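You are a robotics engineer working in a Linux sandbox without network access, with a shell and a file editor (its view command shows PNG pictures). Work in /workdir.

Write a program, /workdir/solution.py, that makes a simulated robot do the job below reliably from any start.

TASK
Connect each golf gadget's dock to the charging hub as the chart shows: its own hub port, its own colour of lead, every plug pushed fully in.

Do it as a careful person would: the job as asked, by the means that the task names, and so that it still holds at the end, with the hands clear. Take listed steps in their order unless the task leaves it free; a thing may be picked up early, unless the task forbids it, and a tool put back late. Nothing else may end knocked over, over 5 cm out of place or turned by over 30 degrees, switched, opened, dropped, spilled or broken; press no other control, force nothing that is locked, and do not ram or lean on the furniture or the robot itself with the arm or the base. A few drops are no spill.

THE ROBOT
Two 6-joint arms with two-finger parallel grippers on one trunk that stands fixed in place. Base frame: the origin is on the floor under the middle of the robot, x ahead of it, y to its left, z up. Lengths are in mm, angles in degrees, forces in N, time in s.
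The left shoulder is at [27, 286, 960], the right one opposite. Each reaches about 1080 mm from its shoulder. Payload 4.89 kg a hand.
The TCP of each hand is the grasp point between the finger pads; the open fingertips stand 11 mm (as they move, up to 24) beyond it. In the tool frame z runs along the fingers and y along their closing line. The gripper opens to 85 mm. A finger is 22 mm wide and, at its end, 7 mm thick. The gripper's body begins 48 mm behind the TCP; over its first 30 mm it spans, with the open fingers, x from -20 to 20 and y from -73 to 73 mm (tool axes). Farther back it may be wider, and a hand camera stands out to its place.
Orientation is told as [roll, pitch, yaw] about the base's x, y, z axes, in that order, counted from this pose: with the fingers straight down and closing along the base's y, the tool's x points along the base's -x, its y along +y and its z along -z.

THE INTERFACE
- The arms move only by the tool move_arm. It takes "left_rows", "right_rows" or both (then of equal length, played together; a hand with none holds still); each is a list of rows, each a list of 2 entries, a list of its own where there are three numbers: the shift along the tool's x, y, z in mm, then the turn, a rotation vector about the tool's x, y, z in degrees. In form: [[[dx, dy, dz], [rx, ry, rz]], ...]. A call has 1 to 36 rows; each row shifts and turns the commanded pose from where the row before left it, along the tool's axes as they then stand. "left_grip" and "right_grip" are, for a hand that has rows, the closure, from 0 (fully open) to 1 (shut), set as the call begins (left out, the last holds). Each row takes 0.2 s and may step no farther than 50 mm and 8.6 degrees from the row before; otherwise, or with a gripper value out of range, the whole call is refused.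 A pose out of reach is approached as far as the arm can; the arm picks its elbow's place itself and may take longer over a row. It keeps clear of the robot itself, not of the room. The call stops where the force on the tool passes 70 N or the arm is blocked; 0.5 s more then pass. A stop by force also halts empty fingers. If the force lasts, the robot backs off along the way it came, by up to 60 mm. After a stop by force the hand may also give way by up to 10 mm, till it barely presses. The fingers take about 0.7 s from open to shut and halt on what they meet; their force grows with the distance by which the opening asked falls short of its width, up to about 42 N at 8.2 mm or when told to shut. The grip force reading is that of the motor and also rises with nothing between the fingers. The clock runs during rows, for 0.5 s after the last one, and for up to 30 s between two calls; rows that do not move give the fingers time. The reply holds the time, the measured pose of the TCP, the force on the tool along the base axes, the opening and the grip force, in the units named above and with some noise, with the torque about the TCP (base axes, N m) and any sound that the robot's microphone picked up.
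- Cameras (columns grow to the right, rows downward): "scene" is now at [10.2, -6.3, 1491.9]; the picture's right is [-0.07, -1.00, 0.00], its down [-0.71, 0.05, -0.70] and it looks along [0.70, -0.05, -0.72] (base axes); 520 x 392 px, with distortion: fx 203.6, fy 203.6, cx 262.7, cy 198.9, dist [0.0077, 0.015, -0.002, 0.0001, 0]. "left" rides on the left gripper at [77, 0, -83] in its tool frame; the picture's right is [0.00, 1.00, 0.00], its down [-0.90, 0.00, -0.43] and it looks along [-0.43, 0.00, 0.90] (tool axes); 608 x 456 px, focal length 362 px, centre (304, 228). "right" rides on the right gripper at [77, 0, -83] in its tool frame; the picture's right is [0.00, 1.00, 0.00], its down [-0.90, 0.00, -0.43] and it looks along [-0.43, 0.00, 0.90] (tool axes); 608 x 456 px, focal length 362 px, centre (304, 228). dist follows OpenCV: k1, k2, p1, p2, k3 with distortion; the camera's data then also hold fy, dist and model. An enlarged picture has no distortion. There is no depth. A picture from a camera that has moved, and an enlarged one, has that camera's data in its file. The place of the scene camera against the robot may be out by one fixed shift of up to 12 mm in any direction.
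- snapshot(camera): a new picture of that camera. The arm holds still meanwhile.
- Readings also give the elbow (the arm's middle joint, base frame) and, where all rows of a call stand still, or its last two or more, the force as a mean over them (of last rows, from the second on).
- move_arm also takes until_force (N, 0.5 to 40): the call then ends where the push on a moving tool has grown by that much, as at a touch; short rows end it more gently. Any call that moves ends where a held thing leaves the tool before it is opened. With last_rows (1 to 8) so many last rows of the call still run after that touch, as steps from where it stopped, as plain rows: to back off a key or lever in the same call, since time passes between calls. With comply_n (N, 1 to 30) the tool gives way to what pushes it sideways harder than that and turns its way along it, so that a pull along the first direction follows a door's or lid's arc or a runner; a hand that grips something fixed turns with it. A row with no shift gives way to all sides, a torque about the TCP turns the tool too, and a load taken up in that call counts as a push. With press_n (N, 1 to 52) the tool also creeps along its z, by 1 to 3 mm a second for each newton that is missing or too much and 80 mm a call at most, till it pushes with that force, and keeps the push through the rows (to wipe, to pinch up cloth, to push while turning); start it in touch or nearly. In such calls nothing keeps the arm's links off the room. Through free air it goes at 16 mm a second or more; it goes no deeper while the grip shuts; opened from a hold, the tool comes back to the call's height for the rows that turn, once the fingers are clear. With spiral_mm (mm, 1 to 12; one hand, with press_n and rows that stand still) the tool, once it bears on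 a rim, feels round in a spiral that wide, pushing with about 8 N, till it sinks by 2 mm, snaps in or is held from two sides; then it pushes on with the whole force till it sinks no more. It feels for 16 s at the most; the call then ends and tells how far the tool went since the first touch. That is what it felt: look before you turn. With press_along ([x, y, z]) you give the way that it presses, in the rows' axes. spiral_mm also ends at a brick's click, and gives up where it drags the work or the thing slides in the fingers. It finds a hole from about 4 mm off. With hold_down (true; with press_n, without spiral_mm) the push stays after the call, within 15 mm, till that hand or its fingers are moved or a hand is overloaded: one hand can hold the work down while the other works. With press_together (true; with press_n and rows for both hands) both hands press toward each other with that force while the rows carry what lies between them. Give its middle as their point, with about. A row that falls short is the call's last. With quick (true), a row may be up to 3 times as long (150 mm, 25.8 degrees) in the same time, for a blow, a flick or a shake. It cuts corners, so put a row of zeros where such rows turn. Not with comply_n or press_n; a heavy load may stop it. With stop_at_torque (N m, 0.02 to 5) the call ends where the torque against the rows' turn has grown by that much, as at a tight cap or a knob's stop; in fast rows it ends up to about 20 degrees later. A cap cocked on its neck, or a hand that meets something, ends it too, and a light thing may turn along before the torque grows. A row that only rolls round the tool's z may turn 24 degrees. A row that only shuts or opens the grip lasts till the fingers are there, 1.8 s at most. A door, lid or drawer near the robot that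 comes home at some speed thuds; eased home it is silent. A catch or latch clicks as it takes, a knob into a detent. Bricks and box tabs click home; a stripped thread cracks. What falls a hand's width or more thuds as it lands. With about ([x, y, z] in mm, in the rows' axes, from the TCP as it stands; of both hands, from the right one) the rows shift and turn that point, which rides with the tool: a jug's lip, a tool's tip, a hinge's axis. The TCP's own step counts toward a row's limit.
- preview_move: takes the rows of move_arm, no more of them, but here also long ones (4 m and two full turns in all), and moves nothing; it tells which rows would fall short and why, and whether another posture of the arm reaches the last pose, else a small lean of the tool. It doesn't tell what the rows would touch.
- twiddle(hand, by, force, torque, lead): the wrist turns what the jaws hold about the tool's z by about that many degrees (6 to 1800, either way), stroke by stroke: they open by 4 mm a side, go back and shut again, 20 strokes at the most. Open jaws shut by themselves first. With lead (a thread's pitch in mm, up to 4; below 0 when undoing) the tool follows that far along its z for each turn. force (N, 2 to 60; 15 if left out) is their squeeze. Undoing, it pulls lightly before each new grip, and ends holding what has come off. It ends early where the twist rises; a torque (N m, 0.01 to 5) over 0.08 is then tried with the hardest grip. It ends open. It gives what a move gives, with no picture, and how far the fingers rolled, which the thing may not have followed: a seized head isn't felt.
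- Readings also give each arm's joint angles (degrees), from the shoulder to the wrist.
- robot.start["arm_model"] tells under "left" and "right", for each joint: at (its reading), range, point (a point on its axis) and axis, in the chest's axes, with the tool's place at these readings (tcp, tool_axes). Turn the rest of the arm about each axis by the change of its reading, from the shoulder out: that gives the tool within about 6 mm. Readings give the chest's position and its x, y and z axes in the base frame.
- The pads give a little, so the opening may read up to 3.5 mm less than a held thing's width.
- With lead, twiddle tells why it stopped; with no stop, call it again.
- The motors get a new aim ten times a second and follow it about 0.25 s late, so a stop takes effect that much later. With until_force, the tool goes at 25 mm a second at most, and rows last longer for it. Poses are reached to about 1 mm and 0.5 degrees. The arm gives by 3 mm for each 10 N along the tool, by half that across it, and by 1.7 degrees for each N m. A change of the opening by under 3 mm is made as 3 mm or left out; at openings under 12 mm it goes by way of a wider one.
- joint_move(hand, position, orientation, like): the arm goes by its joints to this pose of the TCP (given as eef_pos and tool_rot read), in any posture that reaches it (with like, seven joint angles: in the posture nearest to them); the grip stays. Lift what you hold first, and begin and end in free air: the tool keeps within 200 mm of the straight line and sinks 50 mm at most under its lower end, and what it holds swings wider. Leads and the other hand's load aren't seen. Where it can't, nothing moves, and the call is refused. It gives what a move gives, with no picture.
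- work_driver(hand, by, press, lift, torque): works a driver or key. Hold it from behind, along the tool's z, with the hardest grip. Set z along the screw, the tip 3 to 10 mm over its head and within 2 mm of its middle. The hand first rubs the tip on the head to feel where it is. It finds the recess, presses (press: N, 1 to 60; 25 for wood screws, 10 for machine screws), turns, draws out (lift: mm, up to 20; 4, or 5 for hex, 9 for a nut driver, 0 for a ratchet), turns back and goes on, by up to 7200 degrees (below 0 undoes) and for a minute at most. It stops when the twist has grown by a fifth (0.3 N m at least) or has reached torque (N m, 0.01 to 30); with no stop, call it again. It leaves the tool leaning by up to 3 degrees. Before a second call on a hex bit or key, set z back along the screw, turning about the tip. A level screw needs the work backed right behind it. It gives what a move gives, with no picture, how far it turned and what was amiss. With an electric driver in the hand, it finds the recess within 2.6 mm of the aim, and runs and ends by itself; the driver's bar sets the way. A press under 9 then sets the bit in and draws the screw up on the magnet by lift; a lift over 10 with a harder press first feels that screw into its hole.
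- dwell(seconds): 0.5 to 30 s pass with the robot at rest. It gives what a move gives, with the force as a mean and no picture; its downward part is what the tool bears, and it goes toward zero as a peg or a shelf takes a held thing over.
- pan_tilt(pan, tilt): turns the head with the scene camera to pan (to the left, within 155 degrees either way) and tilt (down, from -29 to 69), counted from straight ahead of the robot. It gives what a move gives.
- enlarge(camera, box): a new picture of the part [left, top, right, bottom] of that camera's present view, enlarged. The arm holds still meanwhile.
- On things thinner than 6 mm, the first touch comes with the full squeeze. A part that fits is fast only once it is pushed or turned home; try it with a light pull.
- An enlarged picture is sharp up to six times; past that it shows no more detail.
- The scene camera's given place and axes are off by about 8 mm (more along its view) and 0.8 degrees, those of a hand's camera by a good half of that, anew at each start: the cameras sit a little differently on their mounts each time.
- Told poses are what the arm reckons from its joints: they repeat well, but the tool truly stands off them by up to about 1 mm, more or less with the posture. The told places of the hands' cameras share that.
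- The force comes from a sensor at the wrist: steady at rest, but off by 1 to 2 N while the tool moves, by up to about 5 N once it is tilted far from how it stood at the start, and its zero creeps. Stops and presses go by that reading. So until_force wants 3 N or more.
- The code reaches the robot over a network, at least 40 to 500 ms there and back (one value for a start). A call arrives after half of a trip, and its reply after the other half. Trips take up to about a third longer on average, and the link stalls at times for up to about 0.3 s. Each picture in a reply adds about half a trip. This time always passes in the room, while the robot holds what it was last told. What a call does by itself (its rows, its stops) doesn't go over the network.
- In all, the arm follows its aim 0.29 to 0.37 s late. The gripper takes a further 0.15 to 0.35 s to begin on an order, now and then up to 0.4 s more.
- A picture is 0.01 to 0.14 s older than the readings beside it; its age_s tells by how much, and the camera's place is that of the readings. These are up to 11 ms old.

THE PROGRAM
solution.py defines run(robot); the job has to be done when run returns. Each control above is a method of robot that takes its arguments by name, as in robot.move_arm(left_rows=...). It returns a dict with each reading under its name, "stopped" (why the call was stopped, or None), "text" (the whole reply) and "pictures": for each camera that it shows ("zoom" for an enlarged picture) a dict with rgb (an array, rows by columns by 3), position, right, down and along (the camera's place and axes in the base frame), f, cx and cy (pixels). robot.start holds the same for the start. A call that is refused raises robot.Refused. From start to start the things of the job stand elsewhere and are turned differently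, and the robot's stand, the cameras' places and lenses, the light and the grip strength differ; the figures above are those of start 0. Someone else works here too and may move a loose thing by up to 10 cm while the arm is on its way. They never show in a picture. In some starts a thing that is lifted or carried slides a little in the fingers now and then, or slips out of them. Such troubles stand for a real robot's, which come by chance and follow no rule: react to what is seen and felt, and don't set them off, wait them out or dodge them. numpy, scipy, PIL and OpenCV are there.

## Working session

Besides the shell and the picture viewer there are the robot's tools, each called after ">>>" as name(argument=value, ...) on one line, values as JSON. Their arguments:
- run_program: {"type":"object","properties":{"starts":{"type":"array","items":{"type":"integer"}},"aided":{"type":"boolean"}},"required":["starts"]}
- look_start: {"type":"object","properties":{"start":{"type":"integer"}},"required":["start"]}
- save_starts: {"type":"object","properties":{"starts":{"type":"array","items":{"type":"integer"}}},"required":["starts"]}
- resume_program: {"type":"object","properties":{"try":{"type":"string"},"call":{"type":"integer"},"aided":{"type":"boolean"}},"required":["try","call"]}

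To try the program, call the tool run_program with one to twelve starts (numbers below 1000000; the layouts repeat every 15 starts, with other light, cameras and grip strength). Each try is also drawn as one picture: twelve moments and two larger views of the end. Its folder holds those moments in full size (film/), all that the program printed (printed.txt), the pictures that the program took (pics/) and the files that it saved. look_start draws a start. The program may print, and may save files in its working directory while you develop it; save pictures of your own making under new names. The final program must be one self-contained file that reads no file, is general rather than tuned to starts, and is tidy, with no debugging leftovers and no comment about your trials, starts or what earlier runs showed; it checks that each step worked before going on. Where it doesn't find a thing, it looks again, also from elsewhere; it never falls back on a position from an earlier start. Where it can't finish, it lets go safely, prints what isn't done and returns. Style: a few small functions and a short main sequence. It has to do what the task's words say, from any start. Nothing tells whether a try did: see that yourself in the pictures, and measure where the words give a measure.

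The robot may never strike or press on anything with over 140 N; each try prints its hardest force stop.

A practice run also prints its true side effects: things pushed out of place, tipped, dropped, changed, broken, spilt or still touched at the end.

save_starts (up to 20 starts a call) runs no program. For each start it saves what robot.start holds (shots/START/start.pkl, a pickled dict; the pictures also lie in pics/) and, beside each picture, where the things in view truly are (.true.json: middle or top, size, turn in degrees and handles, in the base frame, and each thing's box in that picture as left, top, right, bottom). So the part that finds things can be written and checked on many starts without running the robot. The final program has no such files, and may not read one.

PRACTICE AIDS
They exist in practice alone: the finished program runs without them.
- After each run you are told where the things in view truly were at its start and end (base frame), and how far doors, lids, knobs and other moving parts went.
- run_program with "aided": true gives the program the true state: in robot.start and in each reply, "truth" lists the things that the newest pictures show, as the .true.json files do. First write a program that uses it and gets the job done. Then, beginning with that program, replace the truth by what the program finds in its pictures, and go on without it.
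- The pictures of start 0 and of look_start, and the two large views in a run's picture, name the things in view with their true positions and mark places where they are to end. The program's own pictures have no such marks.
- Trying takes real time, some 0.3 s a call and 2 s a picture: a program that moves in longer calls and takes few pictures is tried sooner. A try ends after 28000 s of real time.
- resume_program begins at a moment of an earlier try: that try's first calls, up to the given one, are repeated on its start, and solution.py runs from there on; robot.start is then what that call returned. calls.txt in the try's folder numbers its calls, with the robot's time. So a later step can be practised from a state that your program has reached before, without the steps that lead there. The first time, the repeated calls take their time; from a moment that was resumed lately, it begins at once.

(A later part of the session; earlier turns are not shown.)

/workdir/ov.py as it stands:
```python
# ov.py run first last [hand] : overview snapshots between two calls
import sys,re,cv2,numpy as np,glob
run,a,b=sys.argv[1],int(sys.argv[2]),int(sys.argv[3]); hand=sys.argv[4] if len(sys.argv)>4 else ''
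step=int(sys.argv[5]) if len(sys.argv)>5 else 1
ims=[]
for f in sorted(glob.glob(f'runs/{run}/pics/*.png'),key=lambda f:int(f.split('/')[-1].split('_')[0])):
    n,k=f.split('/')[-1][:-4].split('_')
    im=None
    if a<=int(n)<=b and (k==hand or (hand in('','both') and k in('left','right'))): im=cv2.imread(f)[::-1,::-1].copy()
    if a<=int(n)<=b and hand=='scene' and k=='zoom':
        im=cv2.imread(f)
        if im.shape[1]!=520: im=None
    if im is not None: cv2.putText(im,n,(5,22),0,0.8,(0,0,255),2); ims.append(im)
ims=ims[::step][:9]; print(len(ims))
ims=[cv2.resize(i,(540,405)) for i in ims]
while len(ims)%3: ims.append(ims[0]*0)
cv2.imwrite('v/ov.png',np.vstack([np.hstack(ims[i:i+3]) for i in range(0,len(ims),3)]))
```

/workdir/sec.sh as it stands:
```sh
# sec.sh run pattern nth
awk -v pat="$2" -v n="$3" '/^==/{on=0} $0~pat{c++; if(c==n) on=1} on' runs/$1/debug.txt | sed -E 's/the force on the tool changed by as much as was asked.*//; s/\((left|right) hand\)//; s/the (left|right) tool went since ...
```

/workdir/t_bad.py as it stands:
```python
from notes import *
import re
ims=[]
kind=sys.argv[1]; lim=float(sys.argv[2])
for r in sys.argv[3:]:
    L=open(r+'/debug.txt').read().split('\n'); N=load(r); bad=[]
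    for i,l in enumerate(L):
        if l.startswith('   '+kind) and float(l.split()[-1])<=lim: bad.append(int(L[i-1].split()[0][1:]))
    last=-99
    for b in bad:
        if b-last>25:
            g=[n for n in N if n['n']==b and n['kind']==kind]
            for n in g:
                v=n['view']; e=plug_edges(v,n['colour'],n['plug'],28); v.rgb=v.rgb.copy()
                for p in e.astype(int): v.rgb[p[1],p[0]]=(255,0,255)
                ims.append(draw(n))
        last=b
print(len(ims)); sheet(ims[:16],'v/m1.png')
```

View /workdir/v/m1.png

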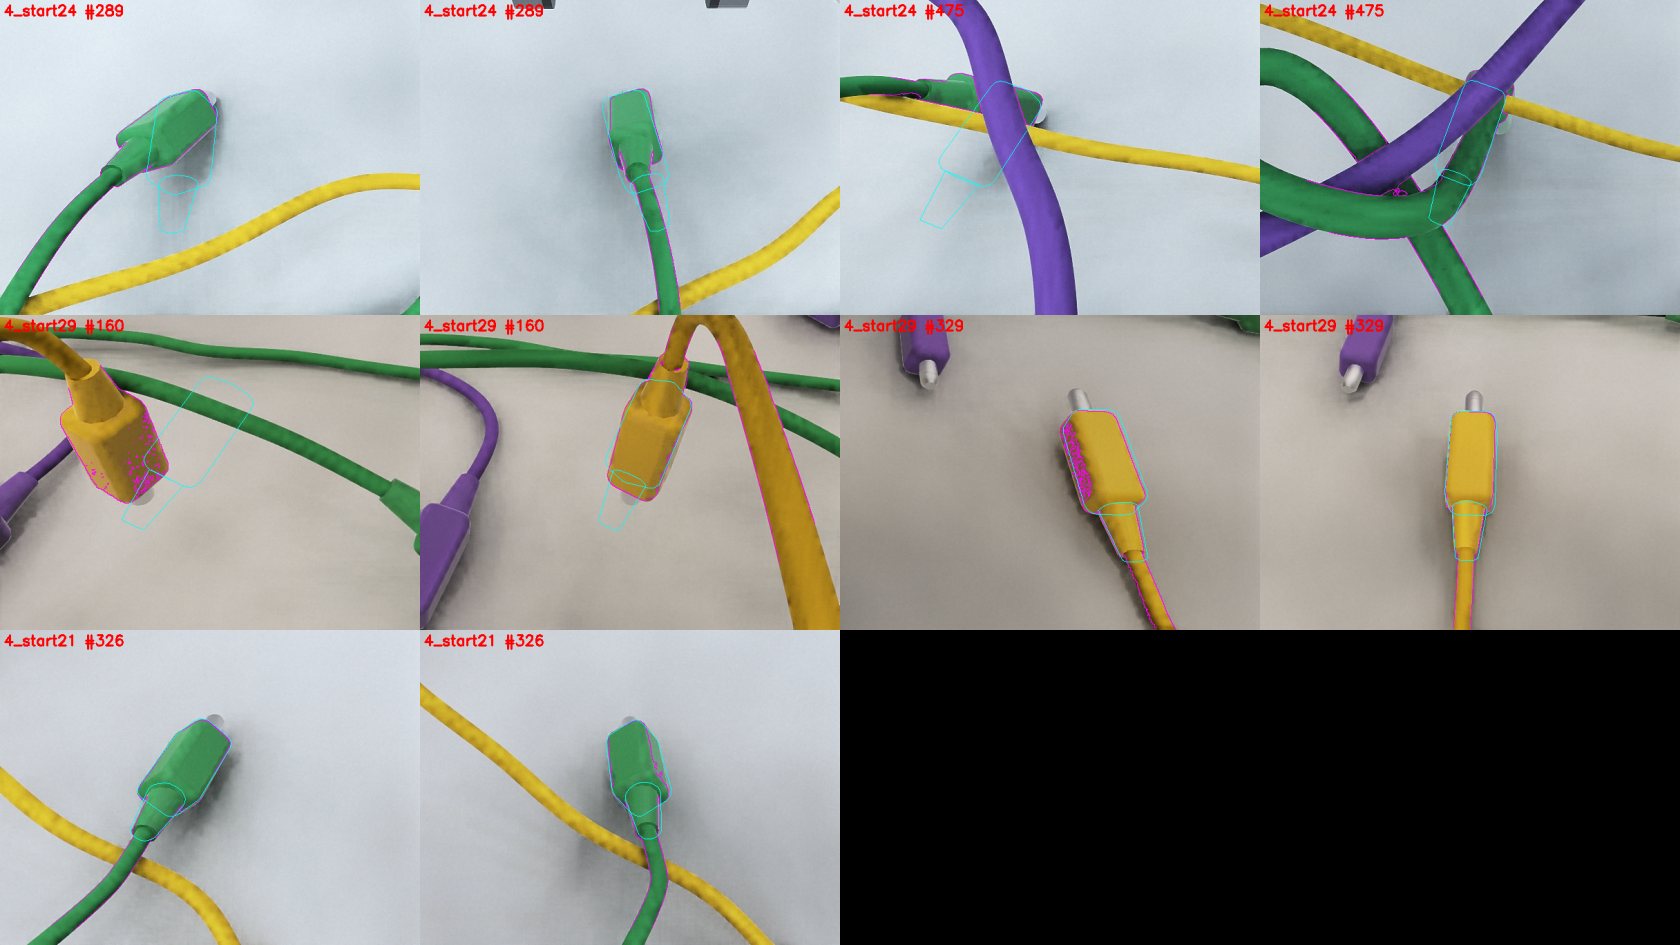

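```bash
cd /workdir && f(){ awk -v pat="$2" '/^==/{on=($0~pat)} on' runs/$1/debug.txt | grep -E "^==|choices|^ take|^ rest|^ far|hover|inspect|truth|STOP" | awk '$0!=p{print} {p=$0}' | sed -E 's/the force on the tool changed by as much as was asked.*//' | cut -c1-170 | head -$3; }; f 014_start29 "yellow 9" 75 | tail -50; echo; f 014_start18 "yellow 9|green 6" 70 | grep -v choices
```

```text
 rest [-69.5, 261.0, 28.8] -116.8
 far [-71.8, 523.4, 6.5] 94.2
== yellow 9
 choices [(82, [-77.0, 262.0, 7.0], 69, 1.5, None)]
 take left [661.6, 300.0, 767.8] [68.9, 10.0, 0.0] 0
   hover [-76.5, 264.2, 8.2] [71.3, 7.6, -4.0] 0.9
      truth [664.0, 307.0, 748.0] -108.0 99 mine [664.1, 307.1, 748.7] 71.3
   inspect [1.2, -0.5, -0.0] 0.9
      truth [664.0, 306.0, 748.0] -109.0 99 mine [664.9, 307.9, 748.8] 70.9
 rest [-70.0, 135.4, 27.3] 89.8
== yellow 9
 choices [(88, [-73.0, 131.0, 4.0], 87, 5.0, 9), (163, [-73.0, 131.0, 4.0], 87, 5.0, None)]
 take right [666.8, 163.2, 768.6] [86.6, 24.0, 0.0] 0
   hover [-72.8, 138.0, 10.7] [85.2, 11.3, -29.5] 0.8
      truth [667.0, 180.0, 751.0] -98.0 100 mine [667.8, 179.4, 749.7] 85.2
   inspect [3.2, -1.1, 0.0] 0.8
      truth [669.0, 179.0, 750.0] -99.0 101 mine [669.2, 182.5, 750.1] 85.1
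 rest [-68.4, -238.4, 34.9] -90.2
== yellow 9
 choices [(6, [-67.0, -237.0, 5.0], 300, 1.5, 9), (81, [-67.0, -237.0, 5.0], 300, 1.5, None)]
 take right [665.9, -181.6, 767.2] [-60.4, 24.0, 0.0] 0
   hover [-66.6, -236.9, 9.8] [295.0, 9.5, 0.3] 0.9
      truth [672.0, -192.0, 749.0] 115.0 101 mine [671.2, -192.7, 748.9] -65.0
   inspect [1.0, -1.2, -0.0] 1.0
      truth [672.0, -192.0, 749.0] 115.0 101 mine [671.0, -194.9, 747.8] -64.7
 rest [-68.1, -239.5, 30.5] -90.2
== yellow 9
 choices [(7, [-67.0, -239.0, 5.0], 300, 1.5, 9), (82, [-67.0, -239.0, 5.0], 300, 1.5, None)]
 take right [666.3, -184.4, 767.2] [-60.2, 24.0, 0.0] 0
   hover [-66.8, -240.3, 8.6] [294.7, 9.6, -5.8] 0.8
      truth [672.0, -194.0, 749.0] 115.0 101 mine [671.0, -196.1, 747.7] -65.3
   inspect [1.3, -1.3, -0.0] 1.0
      truth [671.0, -195.0, 749.0] 115.0 101 mine [670.3, -197.7, 747.9] -65.4
 rest [-68.1, -238.7, 31.0] -90.2
== yellow 9
 choices [(8, [-68.0, -239.0, 5.0], 300, 1.5, 9), (83, [-68.0, -239.0, 5.0], 300, 1.5, None)]
 take right [665.3, -183.7, 767.2] [-59.6, 24.0, 0.0] 0
   hover [-67.6, -239.9, 8.6] [295.0, 8.9, -14.6] 0.7
      truth [672.0, -194.0, 749.0] 116.0 101 mine [670.2, -195.8, 747.7] -65.0
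   inspect [3.0, -1.6, -0.0] 0.8
      truth [670.0, -195.0, 749.0] 115.0 101 mine [670.0, -199.1, 748.1] -65.0
 rest [-68.3, -237.8, 30.2] -90.2
== yellow 9
 choices [(6, [-67.0, -237.0, 5.0], 300, 1.5, 9), (81, [-67.0, -237.0, 5.0], 300, 1.5, None)]
 take right [665.9, -182.0, 767.3] [-60.4, 24.0, 0.0] 0
   hover [-67.5, -236.5, 10.2] [295.6, 12.1, -5.1] 0.6
      truth [672.0, -192.0, 749.0] 116.0 101 mine [670.4, -192.3, 749.2] -64.4
== yellow 9
 choices [(67, [-67.0, -234.0, 5.0], 302, 5.0, 9), (142, [-67.0, -234.0, 5.0], 302, 5.0, None)]
 take right [665.8, -179.1, 770.7] [-57.8, 24.0, 0.0] 0

== yellow 9
 take right [613.8, -215.0, 766.0] [-49.1, 24.0, 0.0] 0
   hover [-117.6, -270.5, 9.4] [310.8, -2.0, -47.3] 0.8
      truth [621.0, -225.0, 749.0] -49.0 90 mine [621.2, -224.6, 747.6] -49.2
== yellow 9
 take right [613.6, -214.9, 769.7] [-49.3, 24.0, 0.0] 0
   hover [-117.4, -270.7, 9.2] [311.0, -2.0, -48.2] 0.8
      truth [622.0, -225.0, 749.0] -49.0 90 mine [621.4, -224.8, 747.4] -49.0
== yellow 9
 take right [613.8, -214.6, 766.1] [-48.6, 24.0, 0.0] 0
   hover [-117.4, -269.8, 9.4] [311.3, -1.7, -48.0] 0.8
      truth [621.0, -225.0, 749.0] -49.0 90 mine [621.3, -224.0, 747.6] -48.7
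== yellow 9
   hover [-11.7, -41.9, 21.7] [0.3, 0.2, -1.0] 0.8
      truth [725.0, 2.0, 761.0] 0.0 89 mine [726.7, 1.6, 761.7] 0.3
   inspect [-0.8, 0.0, -0.0] 0.8
      truth [725.0, 2.0, 761.0] 0.0 89 mine [725.9, 1.6, 761.3] -0.3
 far [-68.6, 303.5, 6.5] 86.3
   inspect [-1.3, -0.6, -0.0] 0.8
      truth [701.0, 3.0, 761.0] 0.0 88 mine [701.1, 1.7, 761.4] -0.4
  #226 t=661 l 16 l_force=6 [712.8, 2.3, 782.9] [-0.2, -8.7, -0.3] F [1.1, 0.3, 2.4] w 12.7 STOP ["row 6 (left hand): 
      truth [724.0, 2.0, 762.0] 0.0 87 mine [724.1, 1.6, 761.2] 0.5
== yellow 9
 take left [654.5, 290.4, 767.1] [94.5, 10.0, 0.0] 0
   hover [-87.2, 254.7, 7.2] [94.2, -1.6, 11.3] 1.0
      truth [654.0, 298.0, 748.0] -85.0 90 mine [654.0, 297.0, 747.3] 94.2
   inspect [1.5, 0.5, -0.0] 1.0
      truth [654.0, 298.0, 747.0] 143.0 92 mine [653.3, 298.7, 746.6] 93.9
 rest [-69.5, 131.5, 27.1] 89.8
== yellow 9
 take right [655.6, 163.8, 773.0] [66.4, 24.0, 0.0] 0
   hover [-79.9, 136.3, 14.2] [67.1, -8.6, 8.6] 0.6
      truth [660.0, 178.0, 755.0] 65.0 83 mine [659.5, 179.6, 752.5] 67.1
   inspect [4.0, -0.4, -0.0] 0.9
      truth [660.0, 179.0, 755.0] 67.0 82 mine [661.4, 183.1, 751.7] 67.2
   inspect [0.6, 1.0, 0.0] 0.8
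      truth [782.0, -138.0, 817.0] 0.0 90 mine [786.9, -136.7, 813.4] -0.1
  #266 t=766 r 16 l_force=6 [789.1, -138.2, 836.6] [0.3, -31.1, -0.3] F [-0.2, -0.2, 1.8] w 12.7 STOP ["row 16 (right hand): 
      truth [810.0, -139.0, 817.0] 0.0 88 mine [810.5, -138.1, 814.2] 0.1
== green 6
 take right [696.9, -182.7, 765.9] [-71.9, 24.0, 0.0] 0
   hover [-40.0, -241.9, 9.1] [293.7, -13.6, 1.8] 0.8
      truth [699.0, -196.0, 749.0] -68.0 78 mine [699.2, -195.9, 747.6] -66.3
   inspect [-14.3, 0.2, -0.0] 0.4
      truth [699.0, -196.0, 749.0] -66.0 79 mine [693.7, -182.8, 750.4] -66.5
== green 6
 take right [696.4, -183.1, 769.5] [-70.8, 24.0, 0.0] 0
   hover [-40.1, -241.7, 8.9] [292.7, -13.1, -0.7] 0.9
      truth [699.0, -196.0, 749.0] -67.0 78 mine [699.1, -195.6, 747.4] -67.3
   inspect [-16.2, -0.3, -0.0] 0.4
      truth [699.0, -196.0, 749.0] -67.0 78 mine [692.7, -181.0, 750.5] -67.3
== green 6
 take right [696.7, -182.8, 766.0] [-70.7, 24.0, 0.0] 0
   hover [-39.7, -241.0, 9.3] [294.6, -13.9, 1.7] 0.8
      truth [699.0, -196.0, 749.0] -67.0 78 mine [699.4, -195.0, 747.8] -65.4
   inspect [-9.2, 0.1, -0.0] 0.4
      truth [700.0, -195.0, 749.0] -65.0 79 mine [695.8, -186.8, 749.4] -65.4
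== green 6
   hover [-14.8, 84.6, 21.9] [-0.6, -1.6, -3.4] 0.8
      truth [725.0, 128.0, 761.0] 0.0 90 mine [724.1, 128.1, 761.9] -0.6
   inspect [0.3, -1.0, -0.0] 0.7
      truth [725.0, 128.0, 761.0] 0.0 90 mine [724.4, 127.1, 761.6] 0.0
```

```bash
cd /workdir && python3 t_bad.py inspect 0.5 runs/014_start18 runs/014_start27 runs/014_start24; python3 ov.py 014_start24 300 620 right 2
```

```text
6
9
```

View /workdir/v/m1.png

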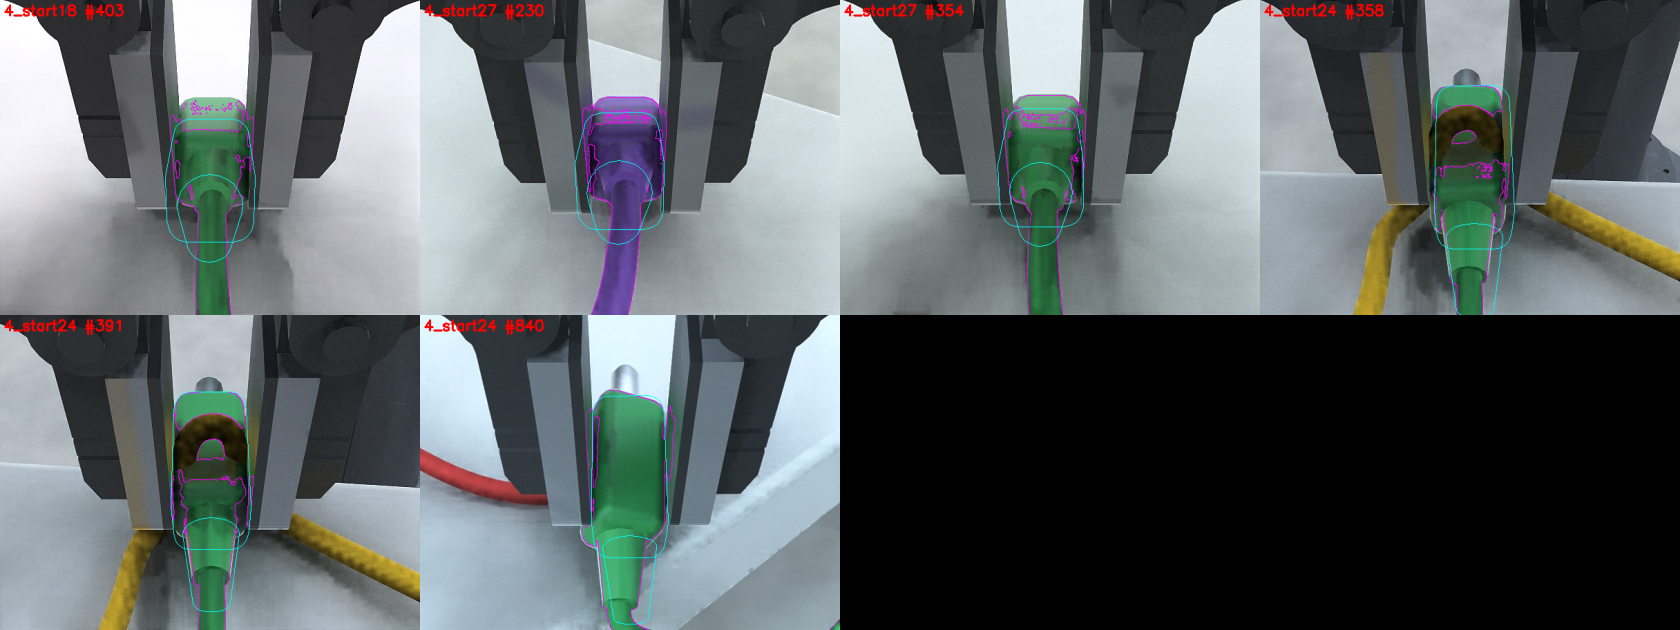

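View /workdir/v/ov.png

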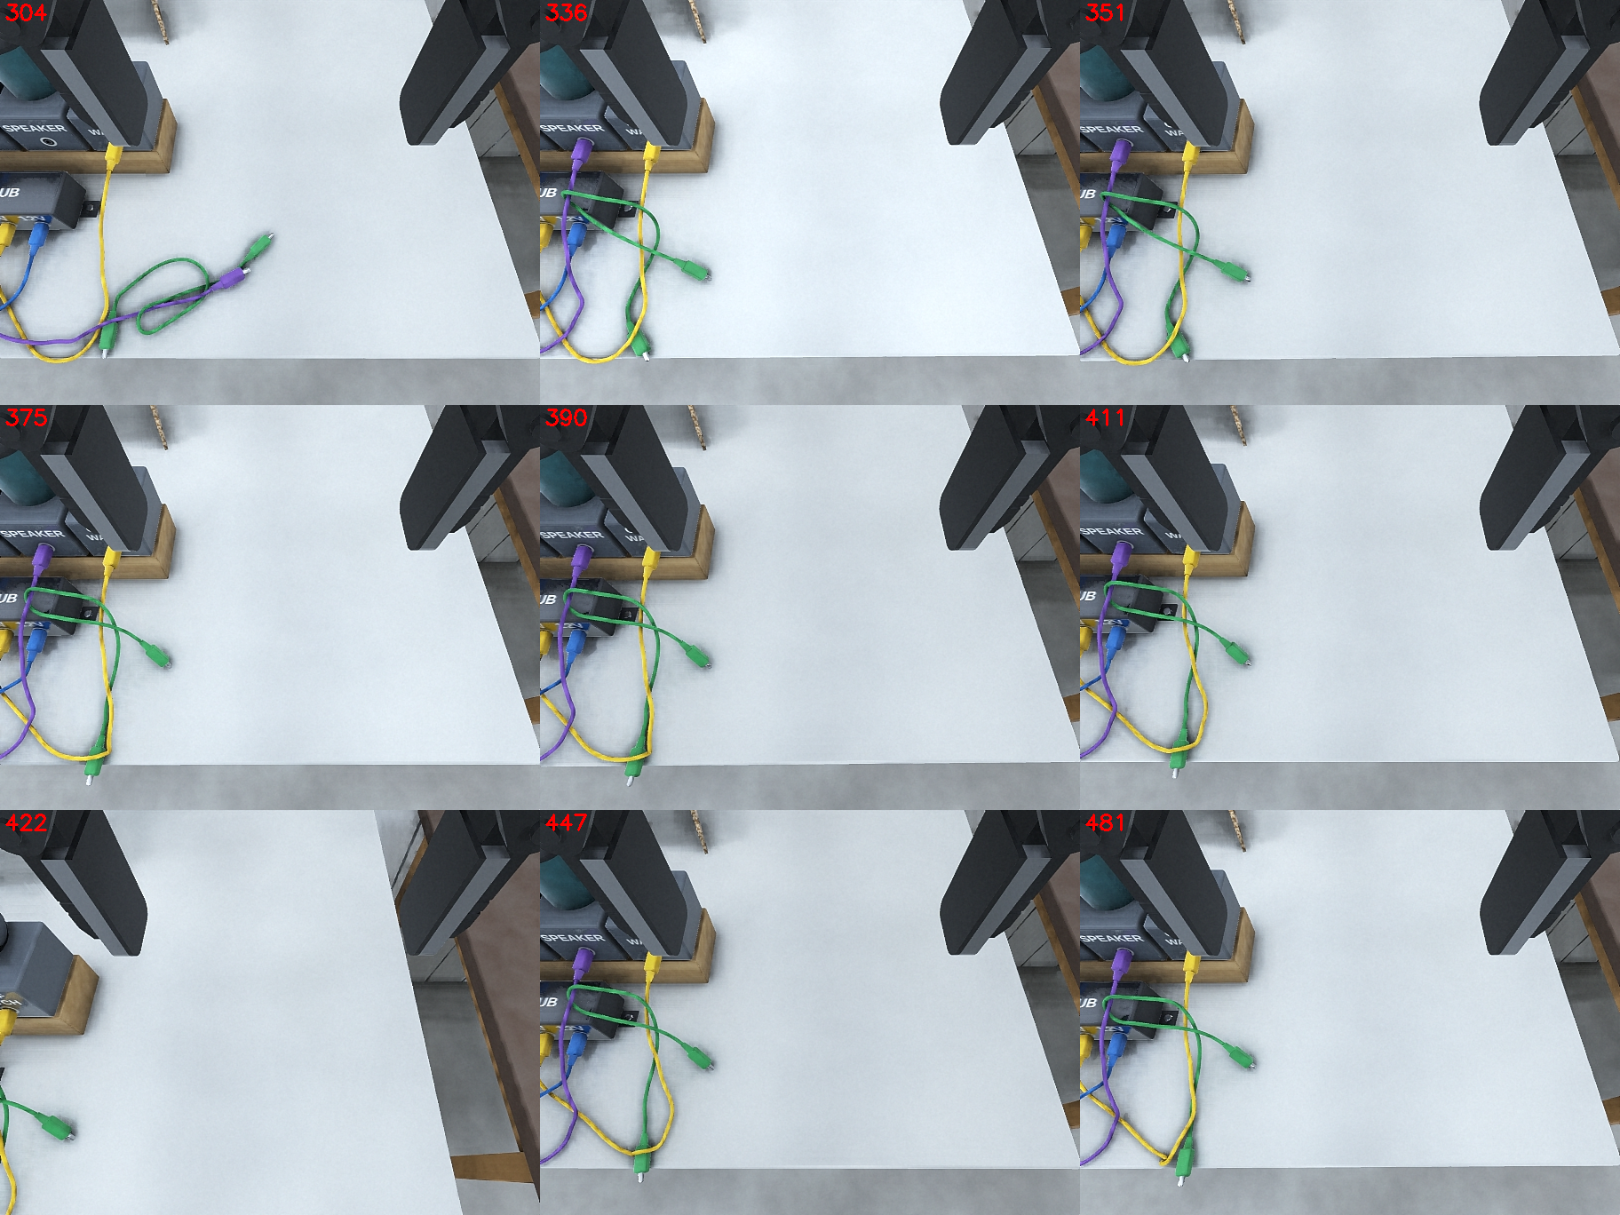

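```bash
cd /workdir && python3 ov.py 014_start24 600 1100 left 3; awk '/^== green 0/{c++} c>=11' runs/014_start24/debug.txt | grep -E "^==|^ take|^ rest|^ far|hover|STOP|choices" | sed -E 's/the force on the tool changed by as much as was asked.*//' | cut -c1-170 | tail -42; tail -75 runs/014_start24/debug.txt | head -24 | cut -c1-200
```

```text
6
 choices [(90, [-104.0, 130.0, 6.0], 295, 5.0, 0), (170, [-104.0, 130.0, 6.0], 295, 5.0, None)]
 take left [632.5, 178.4, 770.3] [-65.4, 10.0, 0.0] 0
   hover [-104.9, 130.6, 8.7] [292.4, -2.0, 58.8] 0.9
 far [-68.4, 423.4, 6.5] 85.9
  #740 t=2354 l 32 l_force=12 [705.2, 367.7, 1141.0] [-0.3, -10.9, -21.7] F [2.4, -6.1, -4.3] w 13.7 STOP ["row 27 (left hand): 
== green 0
 choices [(89, [-112.0, 135.0, 6.0], 293, 5.0, 0), (169, [-112.0, 135.0, 6.0], 293, 5.0, None)]
 take left [625.1, 183.9, 770.7] [-67.1, 10.0, 0.0] 0
   hover [-112.5, 135.9, 8.0] [291.6, -1.8, -18.7] 0.7
 far [-68.5, 423.4, 6.5] 86.0
  #756 t=2426 l 32 l_force=12 [701.2, 369.5, 1138.1] [-0.1, -10.9, -21.7] F [2.2, -6.5, -4.1] w 13.7 STOP ["row 27 (left hand): 
== green 0
 choices [(102, [-116.0, 137.0, 6.0], 289, 5.0, 0), (182, [-116.0, 137.0, 6.0], 289, 5.0, None)]
 take left [621.5, 185.8, 770.7] [-70.9, 10.0, 0.0] 0
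   hover [-116.2, 138.7, 9.0] [288.4, -1.9, 58.1] 0.9
 far [-68.2, 423.4, 6.5] 85.4
  #772 t=2499 l 31 l_force=12 [701.6, 374.9, 1140.9] [-0.5, -10.8, -22.8] F [2.0, -6.7, -4.2] w 13.7 STOP ["row 26 (left hand): 
== green 0
 choices [(100, [-116.0, 142.0, 6.0], 291, 5.0, 0), (180, [-116.0, 142.0, 6.0], 291, 5.0, None)]
 take left [621.7, 190.9, 770.7] [-69.2, 10.0, 0.0] 0
   hover [-116.1, 143.8, 8.3] [290.3, -1.9, 54.7] 0.9
 far [-68.3, 423.4, 6.5] 85.5
  #789 t=2573 l 31 l_force=12 [703.0, 377.0, 1142.5] [-0.4, -11.1, -21.6] F [2.0, -6.6, -4.6] w 13.7 STOP ["row 26 (left hand): 
== green 0
 choices [(93, [-123.0, 150.0, 9.0], 320, 5.0, 0), (173, [-123.0, 150.0, 9.0], 320, 5.0, None), (55, [-104.0, -107.0, 5.0], 305, 5.0, 0), (135, [-104.0, -107.0, 5.0], 305
 take left [631.0, -58.7, 769.5] [-55.5, 10.0, 0.0] 0
   hover [-106.2, -111.4, 8.0] [306.8, -12.6, -3.7] 0.8
 far [-67.7, 423.4, 6.5] 84.2
  #807 t=2632 l 36 l_force=12 [631.1, -61.3, 802.7] [0.8, -10.2, -53.6] F [10.6, 6.1, -1.4] w 13.3 STOP ["row 3 (left hand): 
== green 0
 choices [(92, [-123.0, 149.0, 7.0], 331, 5.0, 0), (172, [-123.0, 149.0, 7.0], 331, 5.0, None), (103, [-92.0, -95.0, 5.0], 314, 5.0, 0), (183, [-92.0, -95.0, 5.0], 314, 5
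 take left [611.2, 194.4, 771.0] [-29.2, 10.0, 0.0] 0
   hover [-122.0, 150.1, 9.2] [325.0, -16.1, -1.4] 0.9
 far [-67.8, 423.4, 6.5] 84.3
  #823 t=2684 l 31 l_force=12 [701.3, 380.9, 1142.7] [-0.8, -20.6, -11.0] F [2.3, -6.1, -4.6] w 13.3 STOP ["row 26 (left hand): 
== green 0
 choices [(85, [-136.0, 149.0, 5.0], 314, 5.0, 0), (165, [-136.0, 149.0, 5.0], 314, 5.0, None), (159, [-142.0, -117.0, 4.0], 289, 5.0, 0), (239, [-142.0, -117.0, 4.0], 28
 take left [598.7, 196.6, 769.0] [-46.2, 10.0, 0.0] 0
   hover [-136.7, 153.5, 12.3] [317.7, 16.3, 35.5] 1.0
 rest [-70.1, 258.1, 30.7] -116.8
 far [-71.7, 523.4, 6.5] 94.0
  #844 t=2787 l 9 l_force=6 [671.1, 300.8, 796.4] [0.1, 8.2, -116.8] F [0.8, 0.3, 3.0] w 13.3 STOP ["row 8 (left hand): 
   hover [-122.0, 150.1, 9.2] [325.0, -16.1, -1.4] 0.9
      truth [617.0, 196.0, 750.0] -128.0 75 mine [616.4, 193.5, 749.8] -35.0
      truth [617.0, 196.0, 750.0] -128.0 75 mine [616.4, 193.5, 749.8] -35.0
  #818 t=2657 l 6 l_force=10 [611.6, 197.3, 796.5] [-0.1, -9.8, -34.8] F [1.2, -1.0, -0.2] w 26.6  
  #819 t=2658 l 1  [611.4, 196.3, 794.4] [-0.1, -9.8, -35.3] F [0.8, -1.3, -0.7] w 26.6  
  #820 t=2660 l 7 l_force=8 [612.0, 196.0, 773.7] [0.2, -10.2, -34.8] F [1.0, -1.5, -0.3] w 26.6  
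  #821 t=2662 l 3 ft_grip=1.0 [611.9, 196.1, 773.6] [0.2, -10.2, -34.8] F [1.0, -1.2, -0.2] w 13.3  
  #822 enlarge {'camera': 'left', 'box': [184, 227, 412, 398]}
   inspect [3.8, -1.2, 0.0] 0.8
      truth [616.0, 194.0, 751.0] -136.0 78 mine [618.4, 190.5, 748.9] -34.8
 far [-67.8, 423.4, 6.5] 84.3
  #823 t=2684 l 31 l_force=12 [701.3, 380.9, 1142.7] [-0.8, -20.6, -11.0] F [2.3, -6.1, -4.6] w 13.3 STOP ["row 26 (left hand): the force on the tool changed by as much as was asked; the commanded pos
  #824 t=2708 l 30 l_force=12 [609.3, 199.9, 774.6] [0.6, -9.8, -34.9] F [1.0, -0.8, -0.1] w 13.3  
  #825 t=2710 l 3 ft_grip=0.68 [609.2, 200.0, 774.5] [0.6, -9.8, -34.9] F [0.8, -1.1, -0.7] w 26.6  
  #826 t=2713 l 3 l_force=20 [605.3, 202.3, 829.6] [0.6, -9.8, -34.9] F [0.7, -1.3, -0.9] w 26.6  
  #827 t=2717 l 12 ft_grip=0.0 [661.6, 412.5, 1060.2] [0.2, 0.3, -0.3] F [0.1, -0.8, 0.0] w 85.1  
== green 0
  #828 snapshot {'camera': 'left'}
  #829 snapshot {'camera': 'right'}
 choices [(85, [-136.0, 149.0, 5.0], 314, 5.0, 0), (165, [-136.0, 149.0, 5.0], 314, 5.0, None), (159, [-142.0, -117.0, 4.0], 289, 5.0, 0), (239, [-142.0, -117.0, 4.0], 289, 5.0, None)]
 take left [598.7, 196.6, 769.0] [-46.2, 10.0, 0.0] 0
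  #830 t=2722 l 12 ft_grip=0.68 [679.2, 272.0, 859.2] [-0.1, -10.0, -45.8] F [1.0, -1.0, -0.9] w 26.6  
  #831 enlarge {'camera': 'left', 'box': [0, 94, 227, 264]}
  #832 t=2725 l 4  [598.1, 197.2, 849.1] [0.0, -10.0, -46.3] F [1.0, -1.0, -0.7] w 26.6  
```

View /workdir/v/ov.png

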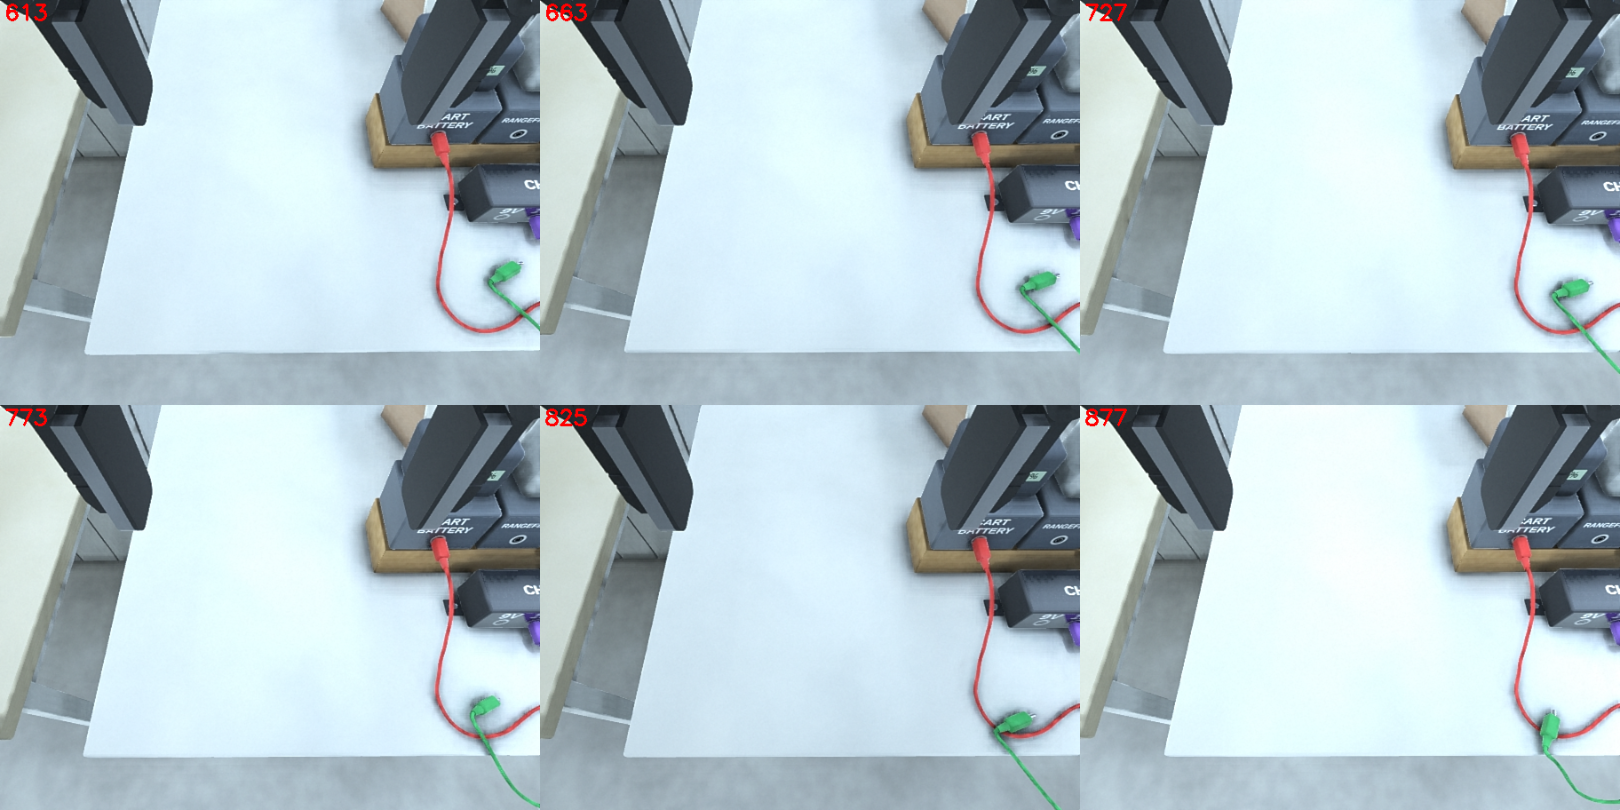

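```bash
cd /workdir && python3 - <<'EOF'
import cv2,glob,numpy as np
ims=[]
for run in ('014_start24','014_start21','014_start16','011_start5','011_start0','014_start27'):
    fs=sorted(glob.glob(f'runs/{run}/pics/*_right.png'))
    f=[f for f in fs if int(f.split('/')[-1][:3])>(60 if run[:3]=='014' else 40)][0]
    im=cv2.imread(f)[::-1,::-1]
    x=200 if run[:3]=='014' else 110
    ims.append(cv2.resize(im[130:370,x:x+260],None,fx=2.2,fy=2.2,interpolation=cv2.INTER_CUBIC))
cv2.imwrite('v/ov.png',np.vstack([np.hstack(ims[:3]),np.hstack(ims[3:])]))
EOF
```

```text
(no output)
```

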